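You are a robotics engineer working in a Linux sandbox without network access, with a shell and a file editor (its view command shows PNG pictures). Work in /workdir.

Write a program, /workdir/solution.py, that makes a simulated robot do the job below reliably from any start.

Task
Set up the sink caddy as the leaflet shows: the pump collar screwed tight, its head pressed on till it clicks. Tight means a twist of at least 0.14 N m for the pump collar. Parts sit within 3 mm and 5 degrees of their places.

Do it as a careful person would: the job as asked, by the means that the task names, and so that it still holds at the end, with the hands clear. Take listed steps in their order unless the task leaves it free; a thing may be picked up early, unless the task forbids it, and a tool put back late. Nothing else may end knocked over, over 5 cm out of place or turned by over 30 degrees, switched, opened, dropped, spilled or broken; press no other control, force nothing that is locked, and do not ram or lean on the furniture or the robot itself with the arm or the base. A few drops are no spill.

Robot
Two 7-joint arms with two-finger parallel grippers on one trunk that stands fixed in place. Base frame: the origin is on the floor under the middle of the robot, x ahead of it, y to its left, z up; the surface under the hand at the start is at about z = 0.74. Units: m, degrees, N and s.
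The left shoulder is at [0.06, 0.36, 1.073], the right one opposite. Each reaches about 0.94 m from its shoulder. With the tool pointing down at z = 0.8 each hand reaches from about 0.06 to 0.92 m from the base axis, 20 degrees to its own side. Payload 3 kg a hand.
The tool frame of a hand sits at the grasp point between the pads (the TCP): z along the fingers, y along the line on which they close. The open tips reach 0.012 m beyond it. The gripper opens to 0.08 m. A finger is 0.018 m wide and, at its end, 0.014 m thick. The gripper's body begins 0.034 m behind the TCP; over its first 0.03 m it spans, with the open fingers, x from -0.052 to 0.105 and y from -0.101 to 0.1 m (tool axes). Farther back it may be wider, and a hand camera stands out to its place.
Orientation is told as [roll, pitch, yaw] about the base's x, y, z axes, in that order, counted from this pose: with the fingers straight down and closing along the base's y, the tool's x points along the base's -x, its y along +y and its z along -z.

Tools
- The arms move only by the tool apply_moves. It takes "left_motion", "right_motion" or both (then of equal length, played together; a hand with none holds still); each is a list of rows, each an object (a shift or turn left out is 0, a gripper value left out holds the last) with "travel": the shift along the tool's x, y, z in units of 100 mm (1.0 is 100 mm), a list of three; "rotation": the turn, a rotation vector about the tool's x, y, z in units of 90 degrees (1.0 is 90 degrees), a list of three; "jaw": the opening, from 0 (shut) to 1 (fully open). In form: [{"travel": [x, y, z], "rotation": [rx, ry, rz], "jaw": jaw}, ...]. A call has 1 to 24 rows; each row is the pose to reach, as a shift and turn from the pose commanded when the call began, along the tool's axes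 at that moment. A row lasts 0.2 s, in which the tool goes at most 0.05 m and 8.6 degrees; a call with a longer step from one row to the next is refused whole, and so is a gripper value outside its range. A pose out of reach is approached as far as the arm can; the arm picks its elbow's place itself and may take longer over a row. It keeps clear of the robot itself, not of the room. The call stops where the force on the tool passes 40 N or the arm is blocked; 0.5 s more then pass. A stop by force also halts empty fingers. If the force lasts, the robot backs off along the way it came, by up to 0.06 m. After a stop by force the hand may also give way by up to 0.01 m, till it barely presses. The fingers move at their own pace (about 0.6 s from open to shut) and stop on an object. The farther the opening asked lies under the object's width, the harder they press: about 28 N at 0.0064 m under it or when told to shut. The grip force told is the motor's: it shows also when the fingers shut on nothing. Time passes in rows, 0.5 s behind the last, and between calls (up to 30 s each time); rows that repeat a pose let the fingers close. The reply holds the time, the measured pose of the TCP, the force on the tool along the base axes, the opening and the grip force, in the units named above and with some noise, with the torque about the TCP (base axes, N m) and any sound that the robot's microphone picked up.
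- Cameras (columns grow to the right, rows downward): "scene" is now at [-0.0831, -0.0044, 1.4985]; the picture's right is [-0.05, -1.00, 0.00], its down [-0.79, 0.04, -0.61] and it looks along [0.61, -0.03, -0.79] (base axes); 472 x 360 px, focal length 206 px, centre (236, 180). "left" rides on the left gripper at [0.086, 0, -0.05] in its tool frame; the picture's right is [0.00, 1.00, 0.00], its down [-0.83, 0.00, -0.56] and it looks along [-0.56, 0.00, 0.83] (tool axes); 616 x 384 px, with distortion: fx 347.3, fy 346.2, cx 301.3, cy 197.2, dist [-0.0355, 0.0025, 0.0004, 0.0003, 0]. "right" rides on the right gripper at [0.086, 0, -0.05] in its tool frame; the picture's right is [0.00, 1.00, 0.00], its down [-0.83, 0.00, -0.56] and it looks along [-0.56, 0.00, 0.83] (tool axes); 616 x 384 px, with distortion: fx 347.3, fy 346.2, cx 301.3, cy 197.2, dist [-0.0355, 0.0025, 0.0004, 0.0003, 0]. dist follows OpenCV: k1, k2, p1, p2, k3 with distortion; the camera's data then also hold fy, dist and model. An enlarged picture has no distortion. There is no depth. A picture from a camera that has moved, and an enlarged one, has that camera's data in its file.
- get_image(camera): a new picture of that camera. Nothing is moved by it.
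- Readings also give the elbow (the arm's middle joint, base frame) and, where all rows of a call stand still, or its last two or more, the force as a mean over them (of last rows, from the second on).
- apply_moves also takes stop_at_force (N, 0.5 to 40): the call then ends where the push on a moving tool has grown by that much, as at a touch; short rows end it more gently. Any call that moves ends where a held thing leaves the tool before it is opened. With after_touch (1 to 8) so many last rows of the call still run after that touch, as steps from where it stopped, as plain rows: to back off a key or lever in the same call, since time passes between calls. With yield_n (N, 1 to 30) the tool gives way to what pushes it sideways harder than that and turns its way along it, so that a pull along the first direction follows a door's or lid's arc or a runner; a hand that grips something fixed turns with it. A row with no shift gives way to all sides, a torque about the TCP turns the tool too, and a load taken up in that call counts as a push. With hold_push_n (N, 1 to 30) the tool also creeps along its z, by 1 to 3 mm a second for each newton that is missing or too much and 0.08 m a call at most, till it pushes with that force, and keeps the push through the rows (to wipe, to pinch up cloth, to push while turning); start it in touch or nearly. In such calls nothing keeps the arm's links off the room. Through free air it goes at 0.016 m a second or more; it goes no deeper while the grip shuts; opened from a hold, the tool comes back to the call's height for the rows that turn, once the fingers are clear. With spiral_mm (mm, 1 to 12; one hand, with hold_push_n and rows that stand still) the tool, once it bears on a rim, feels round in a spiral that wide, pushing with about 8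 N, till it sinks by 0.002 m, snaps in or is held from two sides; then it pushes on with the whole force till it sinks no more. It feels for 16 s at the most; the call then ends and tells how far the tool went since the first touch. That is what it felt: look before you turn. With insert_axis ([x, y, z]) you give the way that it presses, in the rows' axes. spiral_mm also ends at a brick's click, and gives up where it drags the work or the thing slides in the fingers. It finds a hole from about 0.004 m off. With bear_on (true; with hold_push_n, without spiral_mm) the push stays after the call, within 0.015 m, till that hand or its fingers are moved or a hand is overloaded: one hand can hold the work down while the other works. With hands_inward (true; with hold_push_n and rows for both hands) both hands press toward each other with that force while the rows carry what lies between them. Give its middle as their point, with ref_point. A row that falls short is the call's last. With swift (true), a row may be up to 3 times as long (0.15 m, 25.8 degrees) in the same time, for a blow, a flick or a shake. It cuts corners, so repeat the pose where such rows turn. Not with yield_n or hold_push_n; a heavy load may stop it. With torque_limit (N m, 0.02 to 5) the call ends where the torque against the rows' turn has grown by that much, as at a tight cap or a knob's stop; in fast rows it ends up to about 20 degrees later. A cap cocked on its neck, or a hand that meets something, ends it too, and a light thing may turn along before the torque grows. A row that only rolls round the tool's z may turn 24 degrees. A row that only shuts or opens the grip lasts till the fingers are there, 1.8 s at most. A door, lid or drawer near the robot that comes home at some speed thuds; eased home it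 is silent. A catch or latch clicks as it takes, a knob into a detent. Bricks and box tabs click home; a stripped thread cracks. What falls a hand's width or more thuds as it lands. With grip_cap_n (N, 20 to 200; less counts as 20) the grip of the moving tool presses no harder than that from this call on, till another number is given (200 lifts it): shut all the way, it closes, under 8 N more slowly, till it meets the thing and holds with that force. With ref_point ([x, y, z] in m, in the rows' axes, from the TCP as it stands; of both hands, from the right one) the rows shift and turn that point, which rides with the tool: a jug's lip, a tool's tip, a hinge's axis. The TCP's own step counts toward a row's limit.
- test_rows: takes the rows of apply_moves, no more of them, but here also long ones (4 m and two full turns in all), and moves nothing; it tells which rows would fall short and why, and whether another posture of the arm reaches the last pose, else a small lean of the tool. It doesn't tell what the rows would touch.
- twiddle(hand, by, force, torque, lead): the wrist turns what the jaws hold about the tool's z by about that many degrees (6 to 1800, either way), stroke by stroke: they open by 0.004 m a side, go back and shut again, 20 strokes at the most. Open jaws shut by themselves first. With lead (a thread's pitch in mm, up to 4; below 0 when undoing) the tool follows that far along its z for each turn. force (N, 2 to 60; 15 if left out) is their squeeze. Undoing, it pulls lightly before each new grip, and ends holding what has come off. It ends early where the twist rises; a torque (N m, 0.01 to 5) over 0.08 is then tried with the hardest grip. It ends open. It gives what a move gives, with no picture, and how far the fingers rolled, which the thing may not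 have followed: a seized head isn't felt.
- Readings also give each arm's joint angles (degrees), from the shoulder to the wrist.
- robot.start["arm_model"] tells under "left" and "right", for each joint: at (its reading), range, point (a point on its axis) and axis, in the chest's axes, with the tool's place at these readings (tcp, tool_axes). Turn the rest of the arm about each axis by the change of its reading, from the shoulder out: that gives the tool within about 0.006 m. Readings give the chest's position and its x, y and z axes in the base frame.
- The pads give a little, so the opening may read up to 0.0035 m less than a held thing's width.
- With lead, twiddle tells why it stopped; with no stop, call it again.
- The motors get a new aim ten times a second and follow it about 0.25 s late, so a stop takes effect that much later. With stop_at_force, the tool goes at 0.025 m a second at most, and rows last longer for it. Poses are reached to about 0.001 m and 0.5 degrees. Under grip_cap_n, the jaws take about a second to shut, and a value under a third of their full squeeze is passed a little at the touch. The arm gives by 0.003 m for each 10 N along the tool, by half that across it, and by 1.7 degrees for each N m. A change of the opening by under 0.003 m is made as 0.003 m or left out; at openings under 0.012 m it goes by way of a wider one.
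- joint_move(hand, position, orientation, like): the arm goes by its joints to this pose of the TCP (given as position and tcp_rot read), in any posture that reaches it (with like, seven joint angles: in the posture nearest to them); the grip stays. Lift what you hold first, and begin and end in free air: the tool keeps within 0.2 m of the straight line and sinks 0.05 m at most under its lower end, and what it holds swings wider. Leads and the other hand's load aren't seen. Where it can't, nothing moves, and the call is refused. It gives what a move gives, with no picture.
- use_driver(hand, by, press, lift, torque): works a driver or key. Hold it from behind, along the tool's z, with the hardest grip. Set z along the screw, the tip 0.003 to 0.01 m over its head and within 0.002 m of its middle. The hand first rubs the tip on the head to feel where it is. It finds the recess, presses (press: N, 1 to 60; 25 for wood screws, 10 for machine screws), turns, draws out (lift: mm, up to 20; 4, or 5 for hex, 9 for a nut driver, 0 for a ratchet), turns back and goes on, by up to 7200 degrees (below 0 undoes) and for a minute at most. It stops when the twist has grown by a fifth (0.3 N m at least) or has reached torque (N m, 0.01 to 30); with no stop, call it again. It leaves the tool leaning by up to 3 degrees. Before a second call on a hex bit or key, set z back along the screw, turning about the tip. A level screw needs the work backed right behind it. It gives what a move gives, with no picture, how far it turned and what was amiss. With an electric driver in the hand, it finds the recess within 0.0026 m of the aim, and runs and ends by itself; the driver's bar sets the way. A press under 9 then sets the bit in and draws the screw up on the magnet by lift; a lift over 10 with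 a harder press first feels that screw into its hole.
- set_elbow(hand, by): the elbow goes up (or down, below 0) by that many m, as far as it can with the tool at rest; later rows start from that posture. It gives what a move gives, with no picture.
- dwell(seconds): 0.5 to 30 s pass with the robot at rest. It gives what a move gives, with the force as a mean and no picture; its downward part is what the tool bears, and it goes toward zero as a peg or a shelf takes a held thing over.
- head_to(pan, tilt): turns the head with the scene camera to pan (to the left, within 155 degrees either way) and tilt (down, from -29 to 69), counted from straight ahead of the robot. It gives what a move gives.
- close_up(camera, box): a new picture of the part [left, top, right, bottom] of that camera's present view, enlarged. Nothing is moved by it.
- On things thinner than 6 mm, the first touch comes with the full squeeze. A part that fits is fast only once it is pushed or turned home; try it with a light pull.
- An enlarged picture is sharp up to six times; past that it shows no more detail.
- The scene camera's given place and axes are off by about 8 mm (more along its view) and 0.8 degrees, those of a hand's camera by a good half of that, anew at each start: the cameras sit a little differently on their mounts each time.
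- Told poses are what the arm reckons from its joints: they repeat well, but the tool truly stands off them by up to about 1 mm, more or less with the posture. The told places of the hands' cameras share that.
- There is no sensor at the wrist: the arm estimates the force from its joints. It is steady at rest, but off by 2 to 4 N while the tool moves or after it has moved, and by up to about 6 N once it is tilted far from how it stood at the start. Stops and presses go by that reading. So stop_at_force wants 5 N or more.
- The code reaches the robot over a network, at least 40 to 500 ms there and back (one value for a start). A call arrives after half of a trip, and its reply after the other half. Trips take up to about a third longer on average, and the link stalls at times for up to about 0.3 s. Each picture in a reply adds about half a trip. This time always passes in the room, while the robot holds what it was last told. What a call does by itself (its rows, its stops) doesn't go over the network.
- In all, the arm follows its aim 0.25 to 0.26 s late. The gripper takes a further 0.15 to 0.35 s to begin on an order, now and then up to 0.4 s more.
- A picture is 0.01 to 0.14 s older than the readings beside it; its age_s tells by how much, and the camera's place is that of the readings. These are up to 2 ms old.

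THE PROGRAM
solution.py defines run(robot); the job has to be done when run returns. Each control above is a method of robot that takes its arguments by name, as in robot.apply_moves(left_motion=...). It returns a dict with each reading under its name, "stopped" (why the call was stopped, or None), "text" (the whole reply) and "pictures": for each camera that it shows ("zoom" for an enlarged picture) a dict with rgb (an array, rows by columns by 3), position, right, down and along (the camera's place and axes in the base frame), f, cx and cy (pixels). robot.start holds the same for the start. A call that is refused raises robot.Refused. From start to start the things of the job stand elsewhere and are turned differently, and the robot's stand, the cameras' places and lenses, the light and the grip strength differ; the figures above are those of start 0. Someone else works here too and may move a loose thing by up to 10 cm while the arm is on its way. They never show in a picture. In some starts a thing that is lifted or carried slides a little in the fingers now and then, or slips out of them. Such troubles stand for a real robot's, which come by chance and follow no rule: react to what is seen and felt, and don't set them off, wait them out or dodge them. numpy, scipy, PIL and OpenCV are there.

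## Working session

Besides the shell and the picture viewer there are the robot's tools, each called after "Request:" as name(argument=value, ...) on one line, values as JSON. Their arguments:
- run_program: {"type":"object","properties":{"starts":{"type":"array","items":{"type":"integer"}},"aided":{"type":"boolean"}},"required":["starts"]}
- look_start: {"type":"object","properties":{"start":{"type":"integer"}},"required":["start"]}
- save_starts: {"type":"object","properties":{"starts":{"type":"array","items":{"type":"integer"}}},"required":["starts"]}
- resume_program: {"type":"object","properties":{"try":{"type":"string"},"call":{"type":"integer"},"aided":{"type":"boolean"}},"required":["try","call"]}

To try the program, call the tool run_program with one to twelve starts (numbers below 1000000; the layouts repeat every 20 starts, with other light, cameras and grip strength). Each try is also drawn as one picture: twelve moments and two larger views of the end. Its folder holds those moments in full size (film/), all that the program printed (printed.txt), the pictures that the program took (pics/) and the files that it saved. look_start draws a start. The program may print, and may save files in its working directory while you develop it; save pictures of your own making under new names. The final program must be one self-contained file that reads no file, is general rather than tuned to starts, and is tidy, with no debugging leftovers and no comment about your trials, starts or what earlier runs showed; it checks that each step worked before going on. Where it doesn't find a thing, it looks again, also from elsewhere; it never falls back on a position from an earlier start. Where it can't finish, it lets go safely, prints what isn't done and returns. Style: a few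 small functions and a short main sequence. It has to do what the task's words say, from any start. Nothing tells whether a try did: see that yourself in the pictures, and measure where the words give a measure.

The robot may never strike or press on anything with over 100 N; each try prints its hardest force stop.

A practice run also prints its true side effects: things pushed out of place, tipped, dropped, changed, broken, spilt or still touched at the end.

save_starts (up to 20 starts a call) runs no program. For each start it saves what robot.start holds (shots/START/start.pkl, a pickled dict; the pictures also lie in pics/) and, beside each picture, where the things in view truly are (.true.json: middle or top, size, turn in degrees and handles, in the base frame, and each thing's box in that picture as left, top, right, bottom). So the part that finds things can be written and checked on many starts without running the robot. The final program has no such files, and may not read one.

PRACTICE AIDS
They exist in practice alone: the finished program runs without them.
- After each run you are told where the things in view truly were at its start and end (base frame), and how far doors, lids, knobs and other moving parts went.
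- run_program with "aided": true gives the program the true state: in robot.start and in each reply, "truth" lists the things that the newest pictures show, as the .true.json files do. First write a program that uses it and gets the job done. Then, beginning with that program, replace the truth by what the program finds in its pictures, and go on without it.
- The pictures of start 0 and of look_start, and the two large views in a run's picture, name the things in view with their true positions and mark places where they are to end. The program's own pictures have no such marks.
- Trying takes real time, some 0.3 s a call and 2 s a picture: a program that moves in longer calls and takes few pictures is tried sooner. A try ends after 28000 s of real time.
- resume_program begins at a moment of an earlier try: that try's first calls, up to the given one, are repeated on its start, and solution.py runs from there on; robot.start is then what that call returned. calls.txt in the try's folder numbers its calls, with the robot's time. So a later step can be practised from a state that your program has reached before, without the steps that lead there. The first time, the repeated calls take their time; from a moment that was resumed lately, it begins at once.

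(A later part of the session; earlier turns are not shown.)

```bash
cd /workdir; cat src/h_actions.py src/z_main.py; cat dev/hooks.py
```

```text
# ------------------------------------------------------------------ taking and putting

def go_above(world, arm, joints, tool):
    if not world.follow(arm, arm.solve(tool, joints)[0][0], tool):
        raise NoWay(f"no way for the {arm.side} arm")


def spot(world, arm, name):
    """Measure the part from the hand that hovers over it."""
    pictures = look(world, arm, points_of(name, world.poses[name]))
    T, score = fit(SHAPES[name], world.poses[name], pictures[-1:], world.solids(name), 0.003, (0.003, 0.003, 0.0005, 2, 2, 4), free=())
    other, other_score = find(world, name, pictures, [T]) if 0.3 <= score < 0.5 and name not in world.placed else (T, 0)
    if score < 0.3 or other_score > score + 0.1 and not is_same(name, T, other):
        raise Trouble(f"the {name} is not where it was")
    return T


def reach_in(arm, tool, name):
    """Go along the fingers to the tool pose, gently at the end."""
    if arm.move(tool @ pose(-0.05 * Z), 0.08) or arm.move(tool, stop_at_force=8):
        arm.move(tool @ pose(-HOVER * Z), 0.08)
        raise Trouble(f"the hand met something on its way to the {name}")


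def draw_back(arm, width):
    """Open the fingers from a part this wide and take them clear of it."""
    arm.grip(width + SPARE)
    arm.move(arm.aim @ pose(-HOVER * Z), 0.08)


def approach(world, job, opening):
    """Look at the part from close by and bring the fingers to it."""
    arm, name, hold = job.arm, job.name, job.take
    arm.grip(opening)
    go_above(world, arm, hold.joints, hold.tool @ pose(-HOVER * Z))
    world.poses[name] = spot(world, arm, name)
    reach_in(arm, world.poses[name] @ inv(hold.T) @ hold.tool, name)


def take(world, job):
    """Grip the part, from where it rests or from the other hand, and lift it."""
    arm, name, giver, soft = job.arm, job.name, world.other(job.arm), job.name == "scourer"
    approach(world, job, job.width + SPARE)
    arm.grip(job.width * SQUASH * soft)
    world.link.call("dwell", seconds=1)
    if arm.is_empty or not soft and abs(arm.width - job.width) > 0.005:
        draw_back(arm, max(job.width, arm.width))
        raise Trouble(f"the fingers did not get the {name}")
    arm.load = Load(name, inv(arm.pose) @ world.poses.pop(name), job.width)
    if giver.load:
        draw_back(giver, giver.unload().width)
    if arm.move(pose(job.take.shift) @ arm.aim, 0.08):
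        raise Trouble(f"the {name} did not come along")
    weigh_up(world, arm, look(world, arm, held_points(arm)))


def held_points(arm):
    return points_of(arm.load.name, arm.held)


def held_shape(arm):
    """The model of what the hand holds; the scourer is as thin as the fingers squeeze it."""
    name, held, width = arm.load
    return sponge(*np.where(np.abs(held[1, :2]) > 0.7, round(arm.width / width - 0.01, 2), 1)) if name == "scourer" else SHAPES[name]


def slid(arm, pictures):
    """The likeliest poses of what the hand holds, if it has slid or turned between the pads."""
    x, z, angle = grid_points((-0.024, 0.025, 0.002), (-0.012, 0.04, 0.002), np.arange(-48, 49, 3)).reshape(-1, 3).T
    shape, poses = held_shape(arm), arm.pose @ pose(np.outer(x, X) + np.outer(z, Z), np.outer(angle, Y)) @ arm.load.T
    poses = poses[np.argsort(-in_batches(4000, lambda some: likeness(shape, some, pictures, 0.002, 48), poses))[:300]]
    poses = poses[np.argsort(-likeness(shape, poses, pictures, 0.001))]
    return poses[distinct(shape, poses, 2)]


def weigh_up(world, arm, pictures, hosts=()):
    """Measure, in the same pictures, how the part sits in the hand and where the things stand that are to take it."""
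    def fitted(T):
        guesses = [Guess(SHAPES[host], world.poses[host], pictures, (0.0015, 0.0015, 0.001) + (0.1 if host == "caddy" else 1,) * 2 + (0.5,))
                   for host in hosts]
        return adjust(guesses + [Guess(held_shape(arm), T, pictures, (0.004, 0.0005, 0.004, 2, 8, 2), arm.pose)], world.solids(*hosts), 0.004)

    for picture in pictures:
        picture.drift.spread = np.array(FIXED) if picture.mount is arm.mount else 1.5 * np.array(DRIFT)
    *bases, part = fitted(arm.held)
    for T in slid(arm, pictures) if part.score < CERTAIN else ():
        other = fitted(T)
        if other[-1].score > max(part.score + 0.07, LIKELY):
            *bases, part = other
    if part.score > 0.3:
        arm.load = arm.load._replace(T=inv(arm.pose) @ part.T)
    for host, base in zip(hosts, bases):
        if base.score < 0.35:
            raise Trouble(f"the {host} is not where it was")
        world.note(host, base.T)


def tool_for(arm, goal):
    """The tool pose that brings what the hand holds to the goal with the least turning."""
    return nearest(arm.load.name, arm.held, goal) @ inv(arm.load.T)


def lower(arm, tool):
    """Go down to the tool pose and a little past it, till something bears; tells how far above it the hand stopped."""
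    top = arm.aim[2, 3] - tool[2, 3]
    for height, speed in ((max(top - 0.007, 0.006), 0.008), (0.006, 0.02), (-0.004, 0.008)):
        if height < arm.aim[2, 3] - tool[2, 3] - 0.001 and arm.move(pose(height * Z) @ tool, speed, stop_at_force=6):
            break
    return arm.pose[2, 3] - tool[2, 3]


def let_go(world, arm):
    world.poses[arm.load.name] = arm.held
    draw_back(arm, arm.unload().width)


def straight_down(world, arm):
    """The tool pose at which what the hand holds comes to rest on what lies under it."""
    return settler(world, arm.load.name)(arm.held[None])[0] @ inv(arm.load.T)


def set_down(world, job):
    """Put the part where it rests for a while, and from where it can be taken in another way."""
    arm, name = job.arm, job.name
    go_above(world, arm, job.put.joints, pose(0.045 * Z) @ job.put.tool)
    weigh_up(world, arm, look(world, arm, held_points(arm)))
    tool = tool_for(arm, job.put.T)
    if not has_room(world, arm, tool):
        tool = straight_down(world, arm)
    lower(arm, tool)
    let_go(world, arm)
    world.poses[name] = settler(world, name)(world.poses[name][None])[0]
    make_sure(world, name)


def hand_over(world, job):
    """Hold the part up, and take it with the other hand in a way that suits its place."""
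    giver, taker, name, grasps = job.arm, world.other(job.arm), job.name, grasps_of(job.name)
    go_above(world, giver, job.put.joints, job.put.tool)
    points = held_points(giver)
    weigh_up(world, giver, look(world, giver, points) + side_views(world, taker, name, points, [points], 2))
    here, there = Holds(world, name, giver.held, 0.02 * Z, grasps), Holds(world, name, place_of(world, name), 0.035 * Z, grasps)
    costs = np.where([[arm is taker] for arm in world.arms], here.costs + there.costs, np.inf)
    if np.isinf(costs.min()):
        raise Trouble(f"the other hand cannot take the {name}")
    k, world.poses[name] = cheapest(costs), giver.held
    try:
        take(world, Job("insert", name, taker, grasps.widths[k[1]], here[k], there[k]))
    finally:
        world.poses.pop(name, None)


def shove(world, job):
    """Slide the part along with the shut fingers."""
    arm, shift = job.arm, job.take.shift
    approach(world, job, 0)
    arm.move(pose(shift) @ arm.aim, 0.02, stop_at_force=12)
    arm.move(pose(-0.01 * unit(shift)) @ arm.aim, 0.03)
    arm.move(arm.aim @ pose(-HOVER * Z), 0.08)
    world.poses[job.name] = job.put.T
    make_sure(world, job.name)


def has_room(world, arm, tool):
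    """Whether the arm can bring its hand to this pose near the present one, and open it there."""
    joints, reached = arm.solve(tool, arm.joints)
    return reached[0] and world.room_for_arm(arm, joints)[0] > 0.005 and clearance(world, tool[None], arm.load.width, 0 * Z, (), 0)[0] > 0


def hosts_of(name):
    return list(dict.fromkeys(["caddy", PARTS[name].host]))


def line_up(world, arm, height, views):
    """Measure from so many sides, bring the part to this height over its place and tell the tool's pose at the place."""
    name = arm.load.name
    skin = SHAPES[name].skin()[:, :3]
    foot = skin[skin[:, 2] < SHAPES[name].low[2] + 0.012][:60]
    ends = [carry(pose(np.outer((height - 0.008, height), Z)) @ place_of(world, name), end).reshape(-1, 3)
            for end in ([foot[foot[:, 0] < 0], foot[foot[:, 0] > 0]] if name == "rail" else [foot])]
    whole = held_points(arm)
    clusters = ends if name == "rail" else [np.vstack([whole, *ends])]
    pictures = look(world, arm, *clusters)
    pictures += side_views(world, world.other(arm), name, np.vstack([whole[:25], *ends]), clusters, views, [eye_of(arm)])
    weigh_up(world, arm, pictures, hosts_of(name))
    tool = tool_for(arm, place_of(world, name))
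    if not has_room(world, arm, tool):
        raise Trouble(f"the {name} sits badly in the hand")
    goal = pose(height * Z) @ tool
    if gap(arm.pose, goal)[0] > 0.005 and arm.move(goal, stop_at_force=10):
        raise Trouble(f"the {name} met something over its place")
    if not arm.swing(arm.solve(goal, arm.joints)[0][0], goal):
        arm.move(goal, stop_at_force=10)
    return tool


def seat(world, arm, tool):
    """Lower the part into its place, feeling for it if it fits snugly; tells whether it is seen to be in."""
    name, down = arm.load.name, list(-arm.pose[2, :3])
    if lower(arm, tool) > 0.003 and name in ("bottle", "head", "grid", "cup"):
        arm.rows([{}] * 2, hold_push_n=10, spiral_mm=3, insert_axis=down)
    elif name == "head":
        arm.rows([{}] * 6, hold_push_n=12, insert_axis=down)
    weigh_up(world, arm, [picture for camera in world.arms for picture in look(world, camera, held_points(arm))], hosts_of(name))
    return is_home(world, name, arm.held, 1.5)


def check(world, arm, name, leeway=1.0, fastened=False):
    """Measure the part that the hand has just left against what it sits on; tells whether it is at its place."""
    points = points_of(name, world.poses[name])
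    pictures = look(world, arm, points) + side_views(world, world.other(arm), name, points, [points], 2, [eye_of(arm)])
    return seen_home(world, name, pictures, leeway, fastened)


def seen_home(world, name, pictures, leeway, fastened=True):
    """Whether the pictures show the part at its place."""
    hosts = hosts_of(name)
    fits = [adjust([Guess(SHAPES[name], T, pictures, (0.003,) * 3 + (4,) * 3)] + [Guess(SHAPES[host], world.poses[host], pictures) for host in hosts],
                   world.solids(name, *hosts), 0.004)[0] for T in [world.poses[name]] + seatings(world, name, fastened)]
    part = max(fits, key=lambda guess: guess.score)
    world.poses[name] = part.T
    return part.score > 0.35 and is_home(world, name, part.T, leeway, fastened)


def insert(world, job):
    """Put the part into its place and let go of it."""
    arm, name, height = job.arm, job.name, PARTS[job.name].depth / 1000 + 0.004
    world.link.heard = ""
    go_above(world, arm, job.put.joints, pose((height + 0.04) * Z) @ job.put.tool)
    line_up(world, arm, height, 1)
    for _ in range(4):
        tool = line_up(world, arm, height, 2)
        if seat(world, arm, tool):
            break
        arm.move(pose((tool[2, 3] + height - arm.aim[2, 3]) * Z) @ arm.aim, 0.03)
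    else:
        raise Trouble(f"the {name} would not go in")
    let_go(world, arm)
    if not check(world, arm, name, 2.5 if name in FASTENINGS else 1):
        raise Trouble(f"the {name} did not stay in its place")
    world.placed.append(name)


MOVES = {"insert": insert, "set down": set_down, "hand over": hand_over, "shove": shove}


# ------------------------------------------------------------------ fastening

def hover_over(world, name, height, opening, turns=ROUND[::2]):
    """Bring a hand over the part, fingers down; tells the arm and its tool pose at this height on the part's axis."""
    park(world, *world.arms)
    tools = every(frame(carry(world.poses[name], height * Z)[0], -Z, world.poses[name][:3, 0]), turns)
    arm = min(world.arms, key=lambda arm: world.postures(arm, tools)[1].min())
    arm.grip(opening)
    tool = tools[world.go(arm, tools @ pose(-HOVER * Z), margin=0.015)]
    tool[:3, 3] = carry(spot(world, arm, name), height * Z)[0]
    return arm, tool


def screw(world):
    """Turn the collar down on the bottle till the twist is well over the one asked for."""
    arm, tool = hover_over(world, "collar", 0.011, 0.033 + SPARE)
    reach_in(arm, tool, "collar")
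    tight = any("rose to the torque" in str(arm.call("twiddle", hand=arm.side, by=720, force=20, torque=0.2, lead=3)) for _ in range(3))
    world.poses["collar"] = pose((arm.pose[2, 3] - tool[2, 3]) * Z) @ world.poses["collar"]
    draw_back(arm, 0.033)
    if not (check(world, arm, "collar", 1.3, fastened=True) and tight):
        raise Trouble("the collar is not tight")


def aim_spout(world):
    """Turn the head on its stem if the spout does not point to the front."""
    for _ in range(3):
        angle = turn_of(place_of(world, "head") @ inv(world.poses["head"]))[2]
        if abs(angle) > 2.2:
            arm, tool = hover_over(world, "head", 0.014, 0.025 + SPARE, OBLONG)
            reach_in(arm, tool, "head")
            arm.grip(0)
            arm.move(tool @ turned(Z, -angle))
            draw_back(arm, 0.025)
            world.poses["head"] = world.poses["head"] @ turned(Z, angle)
            check(world, arm, "head")


def press(world):
    """Push the head down with the shut fingers, harder each time, till it clicks."""
    aim_spout(world)
    arm, tool = hover_over(world, "head", 0.034, 0)
    reach_in(arm, pose(0.004 * Z) @ tool, "head")
    for force, speed in ((28, 0.006), (39, 0.008), (39, 0.02)):
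        if "snap" not in world.link.heard:
            arm.move(pose(-0.024 * Z) @ tool, speed, stop_at_force=force)
            arm.move(pose(0.004 * Z) @ tool, 0.03)
    arm.move(tool @ pose(-HOVER * Z), 0.08)
    if not (check(world, arm, "head", 1.3, fastened=True) and "snap" in world.link.heard):
        raise Trouble("the head is not pressed on")


def straighten(world):
    """If the rail leans in its holes, stand it up by closing the fingers where its bar belongs."""
    for _ in range(3):
        shift = (carry(place_of(world, "rail"), 0.136 * Z) - carry(world.poses["rail"], 0.136 * Z))[0] * (X + Y)
        if lean(world.poses["rail"]) > 1.2:
            arm, tool = hover_over(world, "rail", 0.136, 0.018 + SPARE, SQUARE[1::2])
            reach_in(arm, pose(shift) @ tool, "rail")
            arm.grip(0)
            draw_back(arm, 0.018)
            check(world, arm, "rail")
    if not is_home(world, "rail", world.poses["rail"], 1.4):
        raise world.astray("rail")


FASTENINGS = {"collar": screw, "head": press, "rail": straighten}


# ------------------------------------------------------------------ the job

def unfinished(world):
    return [name for name in PARTS if name not in world.placed or name in FASTENINGS and name not in world.fastened]


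def get_bearings(world):
    """Learn where things are; while a hand is full, only how the part sits in it and where the caddy stands."""
    for arm in world.arms:
        if arm.load:
            weigh_up(world, arm, look(world, arm, held_points(arm)))
            make_sure(world, "caddy")
            return park(world, *world.arms)
    take_stock(world)
    for name in ("caddy", unfinished(world)[0]):
        if name in world.unsure:
            raise Trouble(f"the {name} was not found")


def advance(world, name, direct):
    """Make the next move toward having this part in its place, and fast; if not direct, by way of a new hold."""
    if name in world.placed:
        FASTENINGS[name](world)
        world.fastened.add(name)
    else:
        job = plan(world, name, direct)
        world.unsure.add(job.name)
        if job.kind != "shove" and not job.arm.load:
            take(world, job)
        MOVES[job.kind](world, job)
        world.unsure.discard(job.name)
    park(world, *sorted(world.arms, key=lambda arm: -arm.pose[2, 3]))


def review(world):
    """Look the finished caddy over; the parts that stand loose in it have to be put in again if they have shifted."""
    for name in ("scourer", "brush", "rail"):
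        arm, points = looker(world, world.poses[name][1, 3] + 0.05), points_of(name, world.poses[name])
        if not any(seen_home(world, name, side_views(world, arm, name, points, [points], 2, slant=45), 1.4) for _ in range(2)):
            raise world.astray(name)
    park(world, *world.arms)


def back_off(world):
    """Take the hands, with what they hold, clear of everything."""
    for arm in world.arms:
        for _ in range(5):
            with suppress(*MISHAPS):
                if world.room_for(arm, arm.joints)[0] < 0.02:
                    arm.move(pose(0.02 * (Z if arm.load else -arm.aim[:3, 2])) @ arm.aim, 0.06, stop_at_force=20)


def give_up(world):
    """Put down what a hand holds, on a free spot or else right below, and take the hands away."""
    for arm in world.arms:
        with suppress(*MISHAPS):
            if arm.load:
                set_down(world, plan(world, arm.load.name, away_from=[world.poses["caddy"][:3, 3]]))
        with suppress(*MISHAPS):
            if arm.load:
                lower(arm, straight_down(world, arm))
                let_go(world, arm)
    back_off(world)
    with suppress(*MISHAPS):
        park(world, *world.arms)
    print("not done:", ", ".join(unfinished(world)))


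def run(robot):
    world, setbacks, in_a_row, informed = World(robot), Counter(), 0, False
    for _ in range(80):
        if not unfinished(world) or max(setbacks.values(), default=0) > 7:
            break
        name = unfinished(world)[0]
        try:
            if not informed:
                get_bearings(world)
            advance(world, name, direct=in_a_row % 3 < 2)
            if not unfinished(world):
                review(world)
            in_a_row, informed = 0, not world.unsure
        except MISHAPS as trouble:
            print(trouble)
            setbacks[name], in_a_row, informed = setbacks[name] + 1, in_a_row + 1, False
            back_off(world)
    if unfinished(world):
        give_up(world)


# ---- dev hooks
import pickle as _pk, time as _tm, traceback as _tb, os as _os
_log = open("log.txt", "w"); _W = [None]; _n = [0]; _pics = []; _calls = [0]; _truth = {}
def note(*a):
    t = _W[0].link.now.get("t", 0) if _W[0] else 0
    print("%6.1f #%d" % (t, _calls[0]), *[np.round(x, 4).tolist() if isinstance(x, (np.ndarray, float, np.floating)) else x for x in a], file=_log, flush=True)
_World_init = World.__init__
def _wi(self, robot):
    _World_init(self, robot); _W[0] = self
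World.__init__ = _wi
_call = Link.call
def _c(self, name, **a):
    _calls[0] += 1
    if not _truth: _truth.update({t["name"]: t for t in self.now.get("truth", [])})
    try: r = _call(self, name, **a)
    except Trouble as e: _calls[0] -= 1; note("REFUSED", name, np.array(a.get("position", 0.)), np.round(a.get("like", 0))); raise
    if name not in ("get_image", "close_up", "dwell"):
        side = a.get("hand") or ("left" if "left_motion" in a else "right")
        opts = {k: v for k, v in a.items() if k not in ("left_motion", "right_motion", "position", "orientation", "like", "hand", "insert_axis")}
        extra = {k: v for k, v in r.items() if not k.startswith(("left", "right", "chest", "head", "stop")) and k not in ("text", "pictures", "t", "truth", "stopped") or "went since" in k}
        rows = a.get(side + "_motion", [])
        note("   ", name[:5], side[0], len(rows), "jaw" if rows and "jaw" in rows[-1] else "", opts or "", "p", np.array(r[side + "_position"]), "F", np.round(r[side + "_force"], 1), "w", r[side + "_gripper_width"], r[side + "_finger_force"], (r["stopped"] or "").split(":", 1)[-1].split(";")[0][:60], extra or "")
    for t in r.get("truth", []): _truth.setdefault(t["name"], t)
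    return r
Link.call = _c
_move = Arm.move
def _mv(self, goal, *a, **k):
    r = _move(self, goal, *a, **k)
    if not r and gap(self.pose, goal)[0] > 0.0012: note("         off", np.round(1000 * (self.pose[:3, 3] - goal[:3, 3]), 1), np.round(turn_of(self.pose @ inv(goal)), 1))
    return r
Arm.move = _mv
_Pinit = Picture.__init__
def _pi(self, data, tool, mount, drift, *a):
    _Pinit(self, data, tool, mount, drift, *a); self.rgb = data["rgb"]; self.no = len(_pics)
    w = _W[0]
    if (tool == np.eye(4)).all(): self.no = -1; return
    _pics.append(dict({k: v for k, v in data.items() if k != "rgb"}, rgb=cv2.imencode(".jpg", data["rgb"], [1, 95])[1], cam=[x.side for x in w.arms if x.mount is mount][0], call=_calls[0],
                      tools=[(x.pose, x.width, x.load and tuple(x.load)) for x in w.arms], joints=[x.joints for x in w.arms], poses=dict(w.poses), done=list(w.placed), drift=id(drift)))
Picture.__init__ = _pi
_adjust = adjust
def adjust(guesses, others=(), *a, **k):
    T0 = [g.T for g in guesses]; _adjust(guesses, others, *a, **k); ims = {}
    for g, T in zip(guesses, T0):
        name = ([n for n in SHAPES if SHAPES[n] is g.shape] + ["tips" if g.shape is TIPS else "scourer"])[0]; m = pose(g.shape.middle); T1 = g.T
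        note("  fit", name, "%d-%d" % (g.pictures[0].no, g.pictures[-1].no), "%.2f" % g.score, "d", np.round(1000 * ((T1 @ m)[:3, 3] - (T @ m)[:3, 3]), 1), np.round(turn_of(T1 @ inv(T)), 1), "at", (T1 @ m)[:3, 3], "lean %.1f" % lean(T1))
        if len(g.pictures) < 10 and name != "tips" and _n[0]:
            for P in g.pictures:
                im = ims.setdefault(P.no, [P.rgb[:, :, ::-1].copy(), ""]); im[1] += " %s %.2f" % (name, g.score); pts = carry(T1, g.shape.outline(carry(inv(T1), P.camera[:3, 3])[0])[0])
                pts = pts[~P.hidden(pts, list(others) + [(h.shape, h.T) for h in guesses if h is not g])] if len(pts) else pts
                for u in P.pixels(pts): cv2.circle(im[0], tuple(int(round(x * 8)) for x in u), 6, (0, 255, 0) if g is guesses[-1] else (255, 255, 0), -1, cv2.LINE_AA, 3)
    for no, (im, txt) in ims.items():
        cv2.putText(im, txt, (4, 376), 0, 0.55, (0, 255, 255), 1); cv2.imwrite("o%03d.jpg" % no, im, [1, 85])
    return guesses
_first = first_look
def first_look(world):
    r = _first(world); note("first", [np.round(a.mount.offset * [1000, 1000, 1000, 1, 1, 1], 2).tolist() for a in world.arms], world.wall, world.front); return r
_stock = take_stock
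def take_stock(world):
    note("STOCK", sorted(world.unsure)); _stock(world); note("STOCK done")
_sure = make_sure
def make_sure(world, name, *a):
    _n[0] = 1; note("SURE", name); _sure(world, name, *a)
_home = is_home
def is_home(world, name, T, leeway=1.0, fastened=False):
    r = _home(world, name, T, leeway, fastened); g = nearest(name, T, place_of(world, name, fastened)); m = pose(SHAPES[name].middle); d = inv(g @ m) @ T @ m
    note("home" if leeway == 1.5 else "HOME", name, r, np.round(1000 * d[:3, 3], 1), np.round(turn_of(d), 1)); return r
_lower = lower
def lower(arm, tool):
    r = _lower(arm, tool); note("short", arm.load.name, round(1000 * r, 1)); return r
_find = find
def find(world, name, *a, **k):
    T, s = _find(world, name, *a, **k); note("  find", name, "%.2f" % s, carry(T, SHAPES[name].middle)[0], "lean %.0f" % lean(T)); return T, s
_plan = plan
def plan(world, name, *a, **k):
    t = _tm.process_time(); p = _plan(world, name, *a, **k)
    note("PLAN", p.name, p.arm.side, "w %.0f tilt %.0f/%.0f" % (p.width * 1000, 180 - lean(p.take.tool), 180 - lean(p.take.tool if p.put.tool is None else p.put.tool)), p.kind, "" if p.kind == "insert" else p.put.T[:2, 3], "%.0fs" % (_tm.process_time() - t)); return p
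_Tinit = Trouble.__init__
def _ti(self, *a): Exception.__init__(self, *a); isinstance(self, Refusal) or note("noway" if isinstance(self, NoWay) else "TROUBLE", *a)
Trouble.__init__ = _ti
def _traced(f):
    def g(*a, **k):
        try: return f(*a, **k)
        except Trouble: raise
        except Exception: _log.write(_tb.format_exc()); raise
    return g
advance, get_bearings, review, set_down = map(_traced, (advance, get_bearings, review, set_down))
_run = run
def run(robot):
    try: _run(robot)
    except Exception: _log.write(_tb.format_exc()); print(_tb.format_exc().splitlines()[-1])
    w = _W[0]; note("END", w.placed, w.fastened, "cpu %.0f" % _tm.process_time(), "MB", __import__("resource").getrusage(0).ru_maxrss // 1024)
    _pk.dump(dict(pics=_pics, mounts={a.side: (a.mount.offset, a.mount.table_colour, a.mount.base) for a in w.arms}, poses=w.poses, wall=w.wall, front=w.front, done=w.placed, truth=_truth, start={k: v for k, v in robot.start.items() if k != "pictures"}), open("data.pkl", "wb"))
```

```bash
cd /workdir; cat dev/lib.py dev/t55.py dev/t56.py dev/t54.py; cat dev/t40.py; cat dev/lg.sh
```

```text
import sys,glob,os,pickle,time
for _f in sorted(glob.glob(os.environ.get('SRC','/workdir/src')+'/[a-y]_*.py')): exec(compile(open(_f).read(),_f,'exec'))
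from util import loaddata, save, truth
from mont import mont
np.set_printoptions(precision=4,suppress=True,linewidth=160)
def rundir(i): return sorted(glob.glob(f'/workdir/runs/009_start{i}')+glob.glob(f'/workdir/runs/010_start{i}'))[0]
CAMERA = frame((0.0863, 0, -0.051), (-0.5616, 0, 0.8274), (-0.8274, 0, -0.5616))
def dataset(d):
    d=rundir(d) if isinstance(d,int) else d; D=loaddata(d if d.startswith('/') else '/workdir/runs/'+d); arms={k:Mount(MOUNT,CAMERA) for k in('left','right')}; out=[]
    for p in D['pics']:
        if p['cam']=='scene': continue
        tool=p['tool'] if 'tool' in p else out[-1].tool
        sc=[(FINGER,tool@pose(Y*0.04)),(FINGER,tool@turned(Z,180)@pose(Y*0.04))]
        P=Picture(p,tool,arms[p['cam']],out[-1].drift if out and p['tag']!='wide' else Slack(DRIFT),sc); P.tag=p['tag']; P.cam=p['cam']; P.rgb=p['rgb']; out.append(P)
    return out,D['truth'],arms
def tpose(t,z=None):
    c=list(t['centre']); c[2]=t['foot_top_z'][0] if z is None else z
    return pose(c,(0,0,t['yaw']))
def draw(P,items,scale=1,others=()):
    im=cv2.resize(P.rgb,None,fx=scale,fy=scale,interpolation=cv2.INTER_CUBIC)
    for shape,T in items:
        pts,_=shape.outline(carry(inv(T),P.camera[:3,3])[0]); pts=carry(T,pts)
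        pts=pts[~P.hidden(pts,others)]
        for u in (P.pixels(pts)+0.5)*scale-0.5: cv2.circle(im,tuple(int(round(x*8)) for x in u),6,(0,255,0),-1,cv2.LINE_AA,3)
    return im[:,:,::-1]
def plane(P,T,x0,x1,y0,y1,res,grid=10):
    """picture resampled on the xy plane of T, mm units, y up"""
    xs,ys=np.meshgrid(np.arange(x0,x1,res),np.arange(y1,y0,-res))
    im=sample(P.rgb,P.pixels(carry(T,np.stack([xs,ys,0*xs],-1).reshape(-1,3)/1000).reshape(xs.shape+(3,)))).copy()
    o=im.copy()
    for x in np.arange(np.ceil(x0/grid)*grid,x1,grid):
        u=int(round((x-x0)/res)); cv2.line(o,(u,0),(u,9999),(0,255,255),1); cv2.putText(im,'%g'%x,(u+1,10),0,0.35,(0,255,0),1); cv2.putText(o,'%g'%x,(u+1,10),0,0.35,(0,255,0),1)
    for y in np.arange(np.ceil(y0/grid)*grid,y1,grid):
        v=int(round((y1-y)/res)); cv2.line(o,(0,v),(9999,v),(0,255,255),1); cv2.putText(im,'%g'%y,(1,v-1),0,0.35,(0,255,0),1); cv2.putText(o,'%g'%y,(1,v-1),0,0.35,(0,255,0),1)
    return cv2.addWeighted(im,0.7,o,0.3,0)[:,:,::-1]
LONG=dict(caddy='sink caddy',rail='cloth rail',grid='drip grid',scourer='pink scourer',cup='brush cup',brush='palm brush',bottle='amber bottle',collar='pump collar',head='pump head',board='caddy parts board',leaflet='caddy leaflet')
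def calibrated(d):
    Ps,tr,arms=dataset(d); S=[P for P in Ps if P.tag=='sink caddy']
    T,s=fit(SHAPES['caddy'],tpose(tr['sink caddy']),S,reach=0.012,give=LEVEL,free=list(arms.values())+[P.drift for P in S])
    return Ps,tr,T
def pics(Ps,n): return [P for P in Ps if P.tag==LONG[n]]
def facing(P,c,axis):
    """plane through c that holds axis (as x) and faces the camera"""
    v=P.camera[:3,3]-c; axis=unit(np.array(axis,float)); n=unit(v-axis*(v@axis)); return frame(c,n,np.cross(n,axis))
def cached(i):
    f=f'/workdir/dev/cache/cal{i}.pkl'
    Ps,tr,arms=dataset(i)
    if not os.path.exists(f):
        Ps,tr,T=calibrated(i); os.makedirs('/workdir/dev/cache',exist_ok=True)
        pickle.dump(([P.mount.offset for P in Ps],T),open(f,'wb')); Ps,tr,arms=dataset(i)
    off,T=pickle.load(open(f,'rb'))
    for P,o in zip(Ps,off): P.mount.add(o-P.mount.offset)
    return Ps,tr,T
def set_table(Ps):
    for P in Ps[:2]: note_table_colour(P)
def old_set_table(Ps):
    for P in Ps:
        if P.tag=='wide' and not hasattr(P.mount,'table_colour'):
            P.mount.table_colour=np.zeros(3,np.float32)
            g=np.stack(np.meshgrid(np.arange(0.42,0.8,0.01),np.arange(-0.6,0.5,0.01),[0.74]),-1).reshape(-1,3); g=g[~P.hidden(g)]
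            c=sample(P.colours(1),P.pixels(g)[None])[0]
            w=np.abs(c[:,:2]-(0.19,0.36)).max(1)<0.12; c=c[w]; c=c[c[:,2]>np.median(c[:,2])-0.1]
            P.mount.table_colour=np.median(c,0)-np.float32((0,0,0.04))
SYM=dict(bottle=turned(Z,np.arange(0,360,90.)),grid=turned(Z,np.array([0,180.])),rail=turned(Z,np.array([0,180.])),scourer=np.array([np.eye(4),pose((0,0,0.09),(180,0,0))]))
def err(n,A,B):
    m=pose(SHAPES[n].middle)
    if n in('cup','brush','collar'): return gap(A@m,B@m)[0]*1000,np.degrees(np.arccos(np.clip(A[:3,2]@B[:3,2],-1,1)))
    d,a=gap(A@SYM.get(n,np.eye(4)[None])@m,B@m); return d[a.argmin()]*1000,a.min()
def plan_view(w,extra=(),f='m.png',res=0.001,ret=False):
    im=np.full((int(0.8/res),int(1.1/res),3),255,np.uint8); items=[(n,carry(T,SHAPES[n].surface(0.003))) for n,T in w.poses.items() if n in SOUGHT]
    pts=np.vstack([p for n,p in items]); pts=pts[pts[:,2].argsort()]
    col=cv2.applyColorMap(np.clip((pts[:,2]-0.74)/0.16*255,0,255).astype(np.uint8),cv2.COLORMAP_JET)[:,0]
    for p,c in zip(pts,col): cv2.circle(im,(int((0.65-p[1])/res),int((1.0-p[0])/res)),2,c.tolist(),-1)
    for P in extra:
        for p in P: cv2.circle(im,(int((0.65-p[1])/res),int((1.0-p[0])/res)),1,(0,0,0),-1)
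    cv2.line(im,(int((0.65-w.wall)/res),0),(int((0.65-w.wall)/res),9999),(0,0,0))
    if ret: return im
    cv2.imwrite(f,im)
def rundata(d):
    """pictures of an online run with the poses believed at the time"""
    D=pickle.load(open(f'/workdir/runs/{d}/data.pkl','rb')); M={k:Mount(MOUNT,D['mounts'][k][2]) for k in('left','right')}; out=[]; dr={}
    for k in M: M[k].add(D['mounts'][k][0]); M[k].table_colour=D['mounts'][k][1]
    for i,p in enumerate(D['pics']):
        p=dict(p,rgb=cv2.imdecode(p['rgb'],1)); me=p['cam']=='right'; sc=[]
        for k,(T,w,load) in enumerate(p['tools']):
            sc+=[(FINGER,F) for F in every(T,OBLONG,pose(Y*w/2))]+[(PALM,T)]*(k!=me)
        zoom='dist' not in p
        P=Picture(p,p['tools'][me][0],M[p['cam']],out[-1].drift if zoom else Slack(DRIFT),sc); P.no=i; P.zoom=zoom; P.rgb=p['rgb']; P.cam=p['cam']; P.tool,P.width,P.load=p['tools'][me]; P.poses=p['poses']; P.tools=p['tools']; P.done=p['done']; P.data=p
        out.append(P)
    return out,D,M
class Start:
    class Refused(Exception): pass
    def __init__(s,D):
        s.start=dict(pickle.load(open('/workdir/shots/0/start.pkl','rb')))
        s.start['arm_model']=D['start']['arm_model'] if 'start' in D else s.start['arm_model']
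def runworld(d):
    Ps,D,M=rundata(d); w=World(Start(D)); w.wall,w.front=D['wall'],D['front']
    for a in w.arms: a.mount=M[a.side]
    for a,p in zip(w.arms,[(0.3,0.38,1.18),(0.3,-0.5,1.15)]): w.link.now[a.side+'_joint angles']=w.postures(a,pose(p)@DOWN)[0][0]
    return w,Ps,D
from lib import *
def case(d,a,b,held=False):
    w,Ps,D=runworld(d); S=Ps[a:b+1]; P=S[-1]; w.poses=dict(P.poses); w.placed=list(P.done)
    if held:
        T,wd,load=[t for t in P.tools if t[2]][0]; return w,S,T@load[1],T
    return w,S,w.poses['board']@RAIL_STAND,None
def local(shape,T,S,spread,n=4000,keep=40,blur=0.004):
    mid=T@pose(shape.middle); mk=lambda v: mid@pose(v[...,:3],v[...,3:])@pose(-shape.middle)
    v=RANDOM.uniform(-1,1,(n,6))*spread
    v=v[np.argsort(-likeness(shape,mk(v),S,blur,48))[:keep]]
    for size in np.geomspace(1,0.2,6):
        t=v[:,None]+RANDOM.normal(size=(len(v),30,6))*size*blur*np.r_[1,1,1,[np.degrees(1)/shape.radius]*3]*(np.arange(30)>0)[:,None]
        s=likeness(shape,mk(t.reshape(-1,6)),S,blur*size).reshape(len(v),-1); o=np.argsort(-s.max(1))[:max(8,int(len(v)*.7))]; v=t[o,s.argmax(1)[o]]
    return mk(v),s.max(1)[o]
if __name__=='__main__':
  R=SHAPES['rail']
  for d,a,b,h in eval(sys.argv[1]):
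    w,S,T,tool=case('025_start%d'%d,a,b,h); t=time.time()
    Ts,ls=local(R,T,S,np.array([.012,.012,.015,8,10,5])); print(d,a,b,'%.1fs'%(time.time()-t))
    for U,l in zip(Ts,ls):
        V,s=fit(R,U,S,w.solids('rail'),0.002,(0.003,)*3+(3,)*3,free=()); dd=inv(T@pose(R.middle))@V@pose(R.middle)
        print('   like %.3f score %.2f'%(l,s),np.round(1000*dd[:3,3],1),np.round(turn_of(dd),1),'moved %.1f'%(1000*gap(U,V)[0]))
from t55 import *
R=SHAPES['rail']
for d,a,b,h in eval(sys.argv[1]):
    w,S,T,tool=case('025_start%d'%d,a,b,h); print(d,a,b,[P.cam[0]+'z'*P.zoom for P in S])
    for dz in (0,0.005,0.01,0.019):
      for ln in (-3.5,0,3.5):
        piv=pose(Z*(0.136 if h else 0.01)); U=T@pose(dz*Z)@piv@turned(X,ln)@inv(piv)
        V,s=fit(R,U,S,w.solids('rail'),0.004,(0.003,)*3+(3,)*3,free=()); dd=inv(T@pose(R.middle))@V@pose(R.middle)
        print('   %2.0f %4.1f like %.3f %.3f score %.2f'%(dz*1000,ln,likeness(R,V[None],S,0.001)[0],likeness(R,V[None],S,0.004)[0],s),np.round(1000*dd[:3,3],1),np.round(turn_of(dd),1))
from t40 import *
for d,c in (('025_start50',1153),('025_start50',1175),('025_start58',1159)):
    w=state(d,c); giver=[a for a in w.arms if a.load][0]; taker=w.other(giver); g=grasps_of('rail'); s=w.arms.index(taker)
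    print(d,giver.side,giver.pose[:3,3],giver.pose[:3,2],(inv(giver.held)@giver.pose)[:3,2:].T.ravel())
    w.link.now[taker.side+'_gripper_width']=0.021
    bar=np.flatnonzero((np.abs(g.tools[:,0,1])<0.7)&(g.tools[:,2,2]<-0.8)&(g.costs<0.9)&(g.tools[:,1,1]>0))
    tools=every(giver.held,OBLONG,g.tools[bar]); now=w.link.now[giver.side+'_joint angles']
    w.link.now[giver.side+'_joint angles']=np.array([90*(1-2*(1-s))*-1,0,0,20,0,20,0.]); q,cst=w.postures(taker,tools); w.link.now[giver.side+'_joint angles']=now
    (m,r),(t,tr)=with_hand(taker,q),with_hand(giver,giver.joints); ap=norm(m[:,:,None]-t[0],axis=-1)-r[:,None]-tr
    for k in np.argsort(-np.where(np.isfinite(cst),ap.min((1,2)),-1))[:5]: print('  ',(inv(giver.held)@tools[k])[:3,2:].T.ravel(),'%.1f'%cst[k],'%.3f'%ap[k].min(),np.unravel_index(ap[k].argmin(),ap[k].shape))
from lib import *
def state(d,call):
    w,Ps,D=runworld(d); P=[P for P in Ps if P.data['call']<=call][-1]
    w.poses=dict(P.poses); w.placed=list(P.done)
    for a,q,(T,wd,load) in zip(w.arms,P.data['joints'],P.tools):
        n=w.link.now; n[a.side+'_joint angles']=q; n[a.side+'_position']=T[:3,3]; n[a.side+'_gripper_width']=wd
        n[a.side+'_tcp_rot']=Rotation.from_matrix((T@DOWN)[:3,:3]).as_euler('xyz',degrees=True); a.load=load and Load(*load); a.aim=T
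    return w
if __name__=='__main__':
    w=state('018_start2',390); print(w.arms[1].joints)
    qb=w.arms[1].joints
    w=state('018_start2',377); a=w.arms[1]; print(a.joints, a.load.name)
    print(a.tool_at(np.linspace(a.joints,qb,7))[:,:3,3], w.room_for(a,np.linspace(a.joints,qb,7)))
    for k in range(3):
        r=w.route(a,qb); print(r.round(), a.tool_at(r)[:,:3,3].round(2).tolist())
#!/bin/sh
grep -E "PLAN|short|HOME|home|TROUBLE|noway|heard|twidd|END|STOCK \[|Error|limit at" /workdir/runs/$1/log.txt | cut -c1-${2:-150} | sed -e 's/, /,/g' -e "s/{'by.*} p/p/"
```

```bash
cd /workdir; for s in 50 55 58 59; do echo == $s; grep -E "PLAN|TROUBLE" runs/025_start$s/log.txt | cut -c1-110 | sed -e 's/, /,/g'; done; cat dev/slides.py
```

```text
== 50
 241.1 #125 PLAN bottle right w 50 tilt 14/60 set down [0.4491,-0.29] 33s
 340.6 #163 PLAN bottle right w 50 tilt 15/15 insert  2s
 429.6 #224 PLAN collar left w 18 tilt 15/0 set down [0.431,-0.3053] 20s
 458.1 #230 TROUBLE the collar is not where it was
 562.8 #278 PLAN collar left w 33 tilt 15/90 insert  14s
 772.0 #368 PLAN head left w 25 tilt 0/0 insert  7s
 796.5 #380 TROUBLE the head slipped out of the fingers
 898.8 #425 PLAN head right w 25 tilt 11/60 set down [0.4589,-0.41] 59s
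 948.6 #438 TROUBLE the head slipped out of the fingers
1048.8 #484 PLAN head right w 25 tilt 50/43 insert  51s
1098.3 #496 TROUBLE the fingers did not get the head
1202.3 #541 PLAN head left w 55 tilt 10/75 insert  50s
1384.1 #630 PLAN grid right w 3 tilt 0/0 insert  1s
1497.3 #702 PLAN scourer left w 30 tilt 0/0 set down [0.431,-0.29] 1s
1556.7 #735 PLAN scourer right w 68 tilt 15/15 insert  1s
1654.5 #797 PLAN cup left w 54 tilt 0/0 insert  2s
1772.4 #870 PLAN brush right w 30 tilt 15/15 insert  2s
1875.2 #935 PLAN rail left w 8 tilt 0/0 insert  2s
1893.6 #945 TROUBLE the rail slipped out of the fingers
2029.9 #1003 TROUBLE the rail was not found
2045.7 #1004 TROUBLE the rail was not found
2154.8 #1048 PLAN rail left w 8 tilt 2/0 insert  2s
2177.2 #1061 TROUBLE the rail slipped out of the fingers
2350.4 #1129 PLAN rail left w 8 tilt 11/75 hand over [0.55,0.05] 20s
2407.3 #1153 TROUBLE the other hand cannot take the rail
2433.0 #1164 PLAN rail left w 8 tilt 75/65 hand over [0.45,-0.05] 20s
2466.6 #1175 TROUBLE the other hand cannot take the rail
2495.7 #1192 PLAN rail left w 8 tilt 65/64 hand over [0.45,-0.05] 20s
2531.3 #1202 TROUBLE the other hand cannot take the rail
2567.8 #1223 TROUBLE no way to move the rail
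2611.6 #1236 PLAN rail left w 8 tilt 65/63 hand over [0.45,-0.05] 21s
2645.6 #1247 TROUBLE the other hand cannot take the rail
2659.8 #1254 PLAN rail left w 8 tilt 64/30 set down [0.506,-0.2615] 2s
== 55
 253.0 #126 PLAN bottle left w 50 tilt 0/0 insert  1s
 338.1 #185 PLAN collar left w 33 tilt 0/90 insert  17s
 372.3 #196 TROUBLE the collar slipped out of the fingers
 478.2 #240 PLAN collar left w 33 tilt 16/75 insert  11s
 684.0 #330 PLAN head left w 25 tilt 30/30 insert  7s
 830.6 #417 PLAN grid left w 38 tilt 15/15 set down [0.431,-0.35] 1s
 906.7 #461 PLAN grid left w 3 tilt 0/0 insert  1s
1010.8 #525 PLAN scourer right w 30 tilt 0/0 set down [0.431,-0.35] 2s
1071.3 #560 PLAN scourer right w 68 tilt 15/15 insert  1s
1148.6 #621 TROUBLE the scourer did not stay in its place
1363.6 #706 TROUBLE the rail was not found
1387.5 #708 PLAN scourer right w 68 tilt 0/0 insert  1s
1646.4 #844 TROUBLE the rail was not found
1668.3 #846 PLAN cup right w 54 tilt 0/0 insert  3s
1922.6 #985 TROUBLE the rail was not found
1943.0 #987 PLAN brush left w 30 tilt 1/0 insert  5s
2187.1 #1110 TROUBLE the rail was not found
2209.3 #1111 TROUBLE the rail was not found
2362.1 #1173 TROUBLE the rail was not found
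2386.2 #1174 TROUBLE the rail was not found
2532.1 #1232 TROUBLE the rail was not found
2554.1 #1233 TROUBLE the rail was not found
2703.9 #1292 TROUBLE the rail was not found
2728.8 #1294 TROUBLE the rail was not found
2877.6 #1357 TROUBLE the rail was not found
2900.9 #1359 TROUBLE the rail was not found
3042.2 #1425 TROUBLE the rail was not found
3067.6 #1427 TROUBLE the rail was not found
3213.8 #1486 TROUBLE the rail was not found
3234.9 #1487 TROUBLE the rail was not found
3362.4 #1544 TROUBLE the rail was not found
3388.2 #1546 TROUBLE the rail was not found
== 58
 234.8 #122 PLAN bottle right w 50 tilt 0/0 insert  3s
 313.6 #183 PLAN collar left w 33 tilt 15/90 insert  19s
 521.0 #275 PLAN head left w 25 tilt 15/15 insert  9s
 555.6 #298 TROUBLE the head sits badly in the hand
 574.6 #310 PLAN head left w 25 tilt 15/26 set down [0.481,-0.2768] 13s
 623.5 #333 PLAN head right w 25 tilt 0/0 insert  7s
 765.7 #426 PLAN grid right w 3 tilt 25/0 insert  1s
 870.0 #501 PLAN scourer right w 30 tilt 0/0 set down [0.481,-0.39] 1s
 925.8 #535 PLAN scourer right w 68 tilt 0/0 insert  1s
1018.5 #601 PLAN cup right w 54 tilt 14/0 insert  4s
1102.3 #666 PLAN brush left w 30 tilt 15/15 set down [0.481,-0.13] 5s
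1162.1 #704 PLAN brush right w 30 tilt 0/0 insert  4s
1289.2 #777 PLAN rail right w 8 tilt 15/15 insert  2s
1308.9 #788 TROUBLE the rail slipped out of the fingers
1446.7 #845 TROUBLE the rail was not found
1469.3 #846 TROUBLE the rail was not found
1626.4 #905 PLAN rail right w 8 tilt 15/15 insert  2s
1694.5 #946 TROUBLE the rail slipped out of the fingers
1851.8 #1011 TROUBLE the rail was not found
1874.5 #1013 TROUBLE the rail was not found
2043.0 #1080 TROUBLE the rail was not found
2078.2 #1089 TROUBLE the rail was not found
2181.0 #1135 PLAN rail right w 8 tilt 50/45 hand over [0.55,0.05] 19s
2238.9 #1159 TROUBLE the other hand cannot take the rail
2271.0 #1173 TROUBLE no way to move the rail
2317.9 #1187 TROUBLE no way to move the rail
2317.9 #1187 PLAN rail right w 8 tilt 45/45 set down [0.4836,-0.4024] 3s
== 59
 258.1 #129 PLAN bottle left w 50 tilt 0/0 insert  2s
 360.4 #195 PLAN collar right w 33 tilt 30/60 insert  19s
 579.5 #283 PLAN head right w 25 tilt 0/0 insert  7s
 620.1 #308 TROUBLE the head sits badly in the hand
 643.5 #321 PLAN head right w 25 tilt 0/16 insert  10s
 790.0 #403 PLAN grid left w 3 tilt 0/0 insert  1s
 910.2 #477 PLAN scourer right w 30 tilt 30/30 set down [0.531,-0.37] 2s
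 963.8 #513 PLAN scourer right w 68 tilt 0/0 insert  1s
1065.4 #582 PLAN cup right w 54 tilt 0/0 insert  4s
1177.1 #651 PLAN brush left w 42 tilt 0/60 set down [0.531,0.4525] 16s
1267.9 #695 PLAN brush left w 42 tilt 0/60 set down [0.531,0.4525] 12s
1351.3 #736 PLAN brush left w 42 tilt 0/30 set down [0.5807,0.07] 15s
1429.6 #778 PLAN brush right w 42 tilt 15/60 set down [0.5557,-0.43] 17s
1518.9 #822 PLAN brush right w 30 tilt 30/60 insert  2s
1611.0 #886 PLAN rail left w 8 tilt 15/15 insert  2s
import sys,re,glob,numpy as np
for f in sorted(glob.glob('/workdir/runs/%s*/log.txt'%sys.argv[1])):
    name=None
    for l in open(f):
        m=re.search(r'PLAN (\w+)',l)
        if m: name=m.group(1)
        if 'STOCK [' in l or 'SURE' in l: name=None
        m=re.search(r'fit (\w+) \S+ ([\d.]+) d (\[.*?\]) (\[.*?\])',l)
        if m and m.group(1)==name:
            d,t=np.array(eval(m.group(3))),np.array(eval(m.group(4)))
            if np.linalg.norm(d)>3.5 or np.linalg.norm(t[:2])>6: print(f.split('/')[-2],l.strip()[:130])
        if 'left the tool' in l or 'thud' in l: print(f.split('/')[-2],l.strip()[:160])
```

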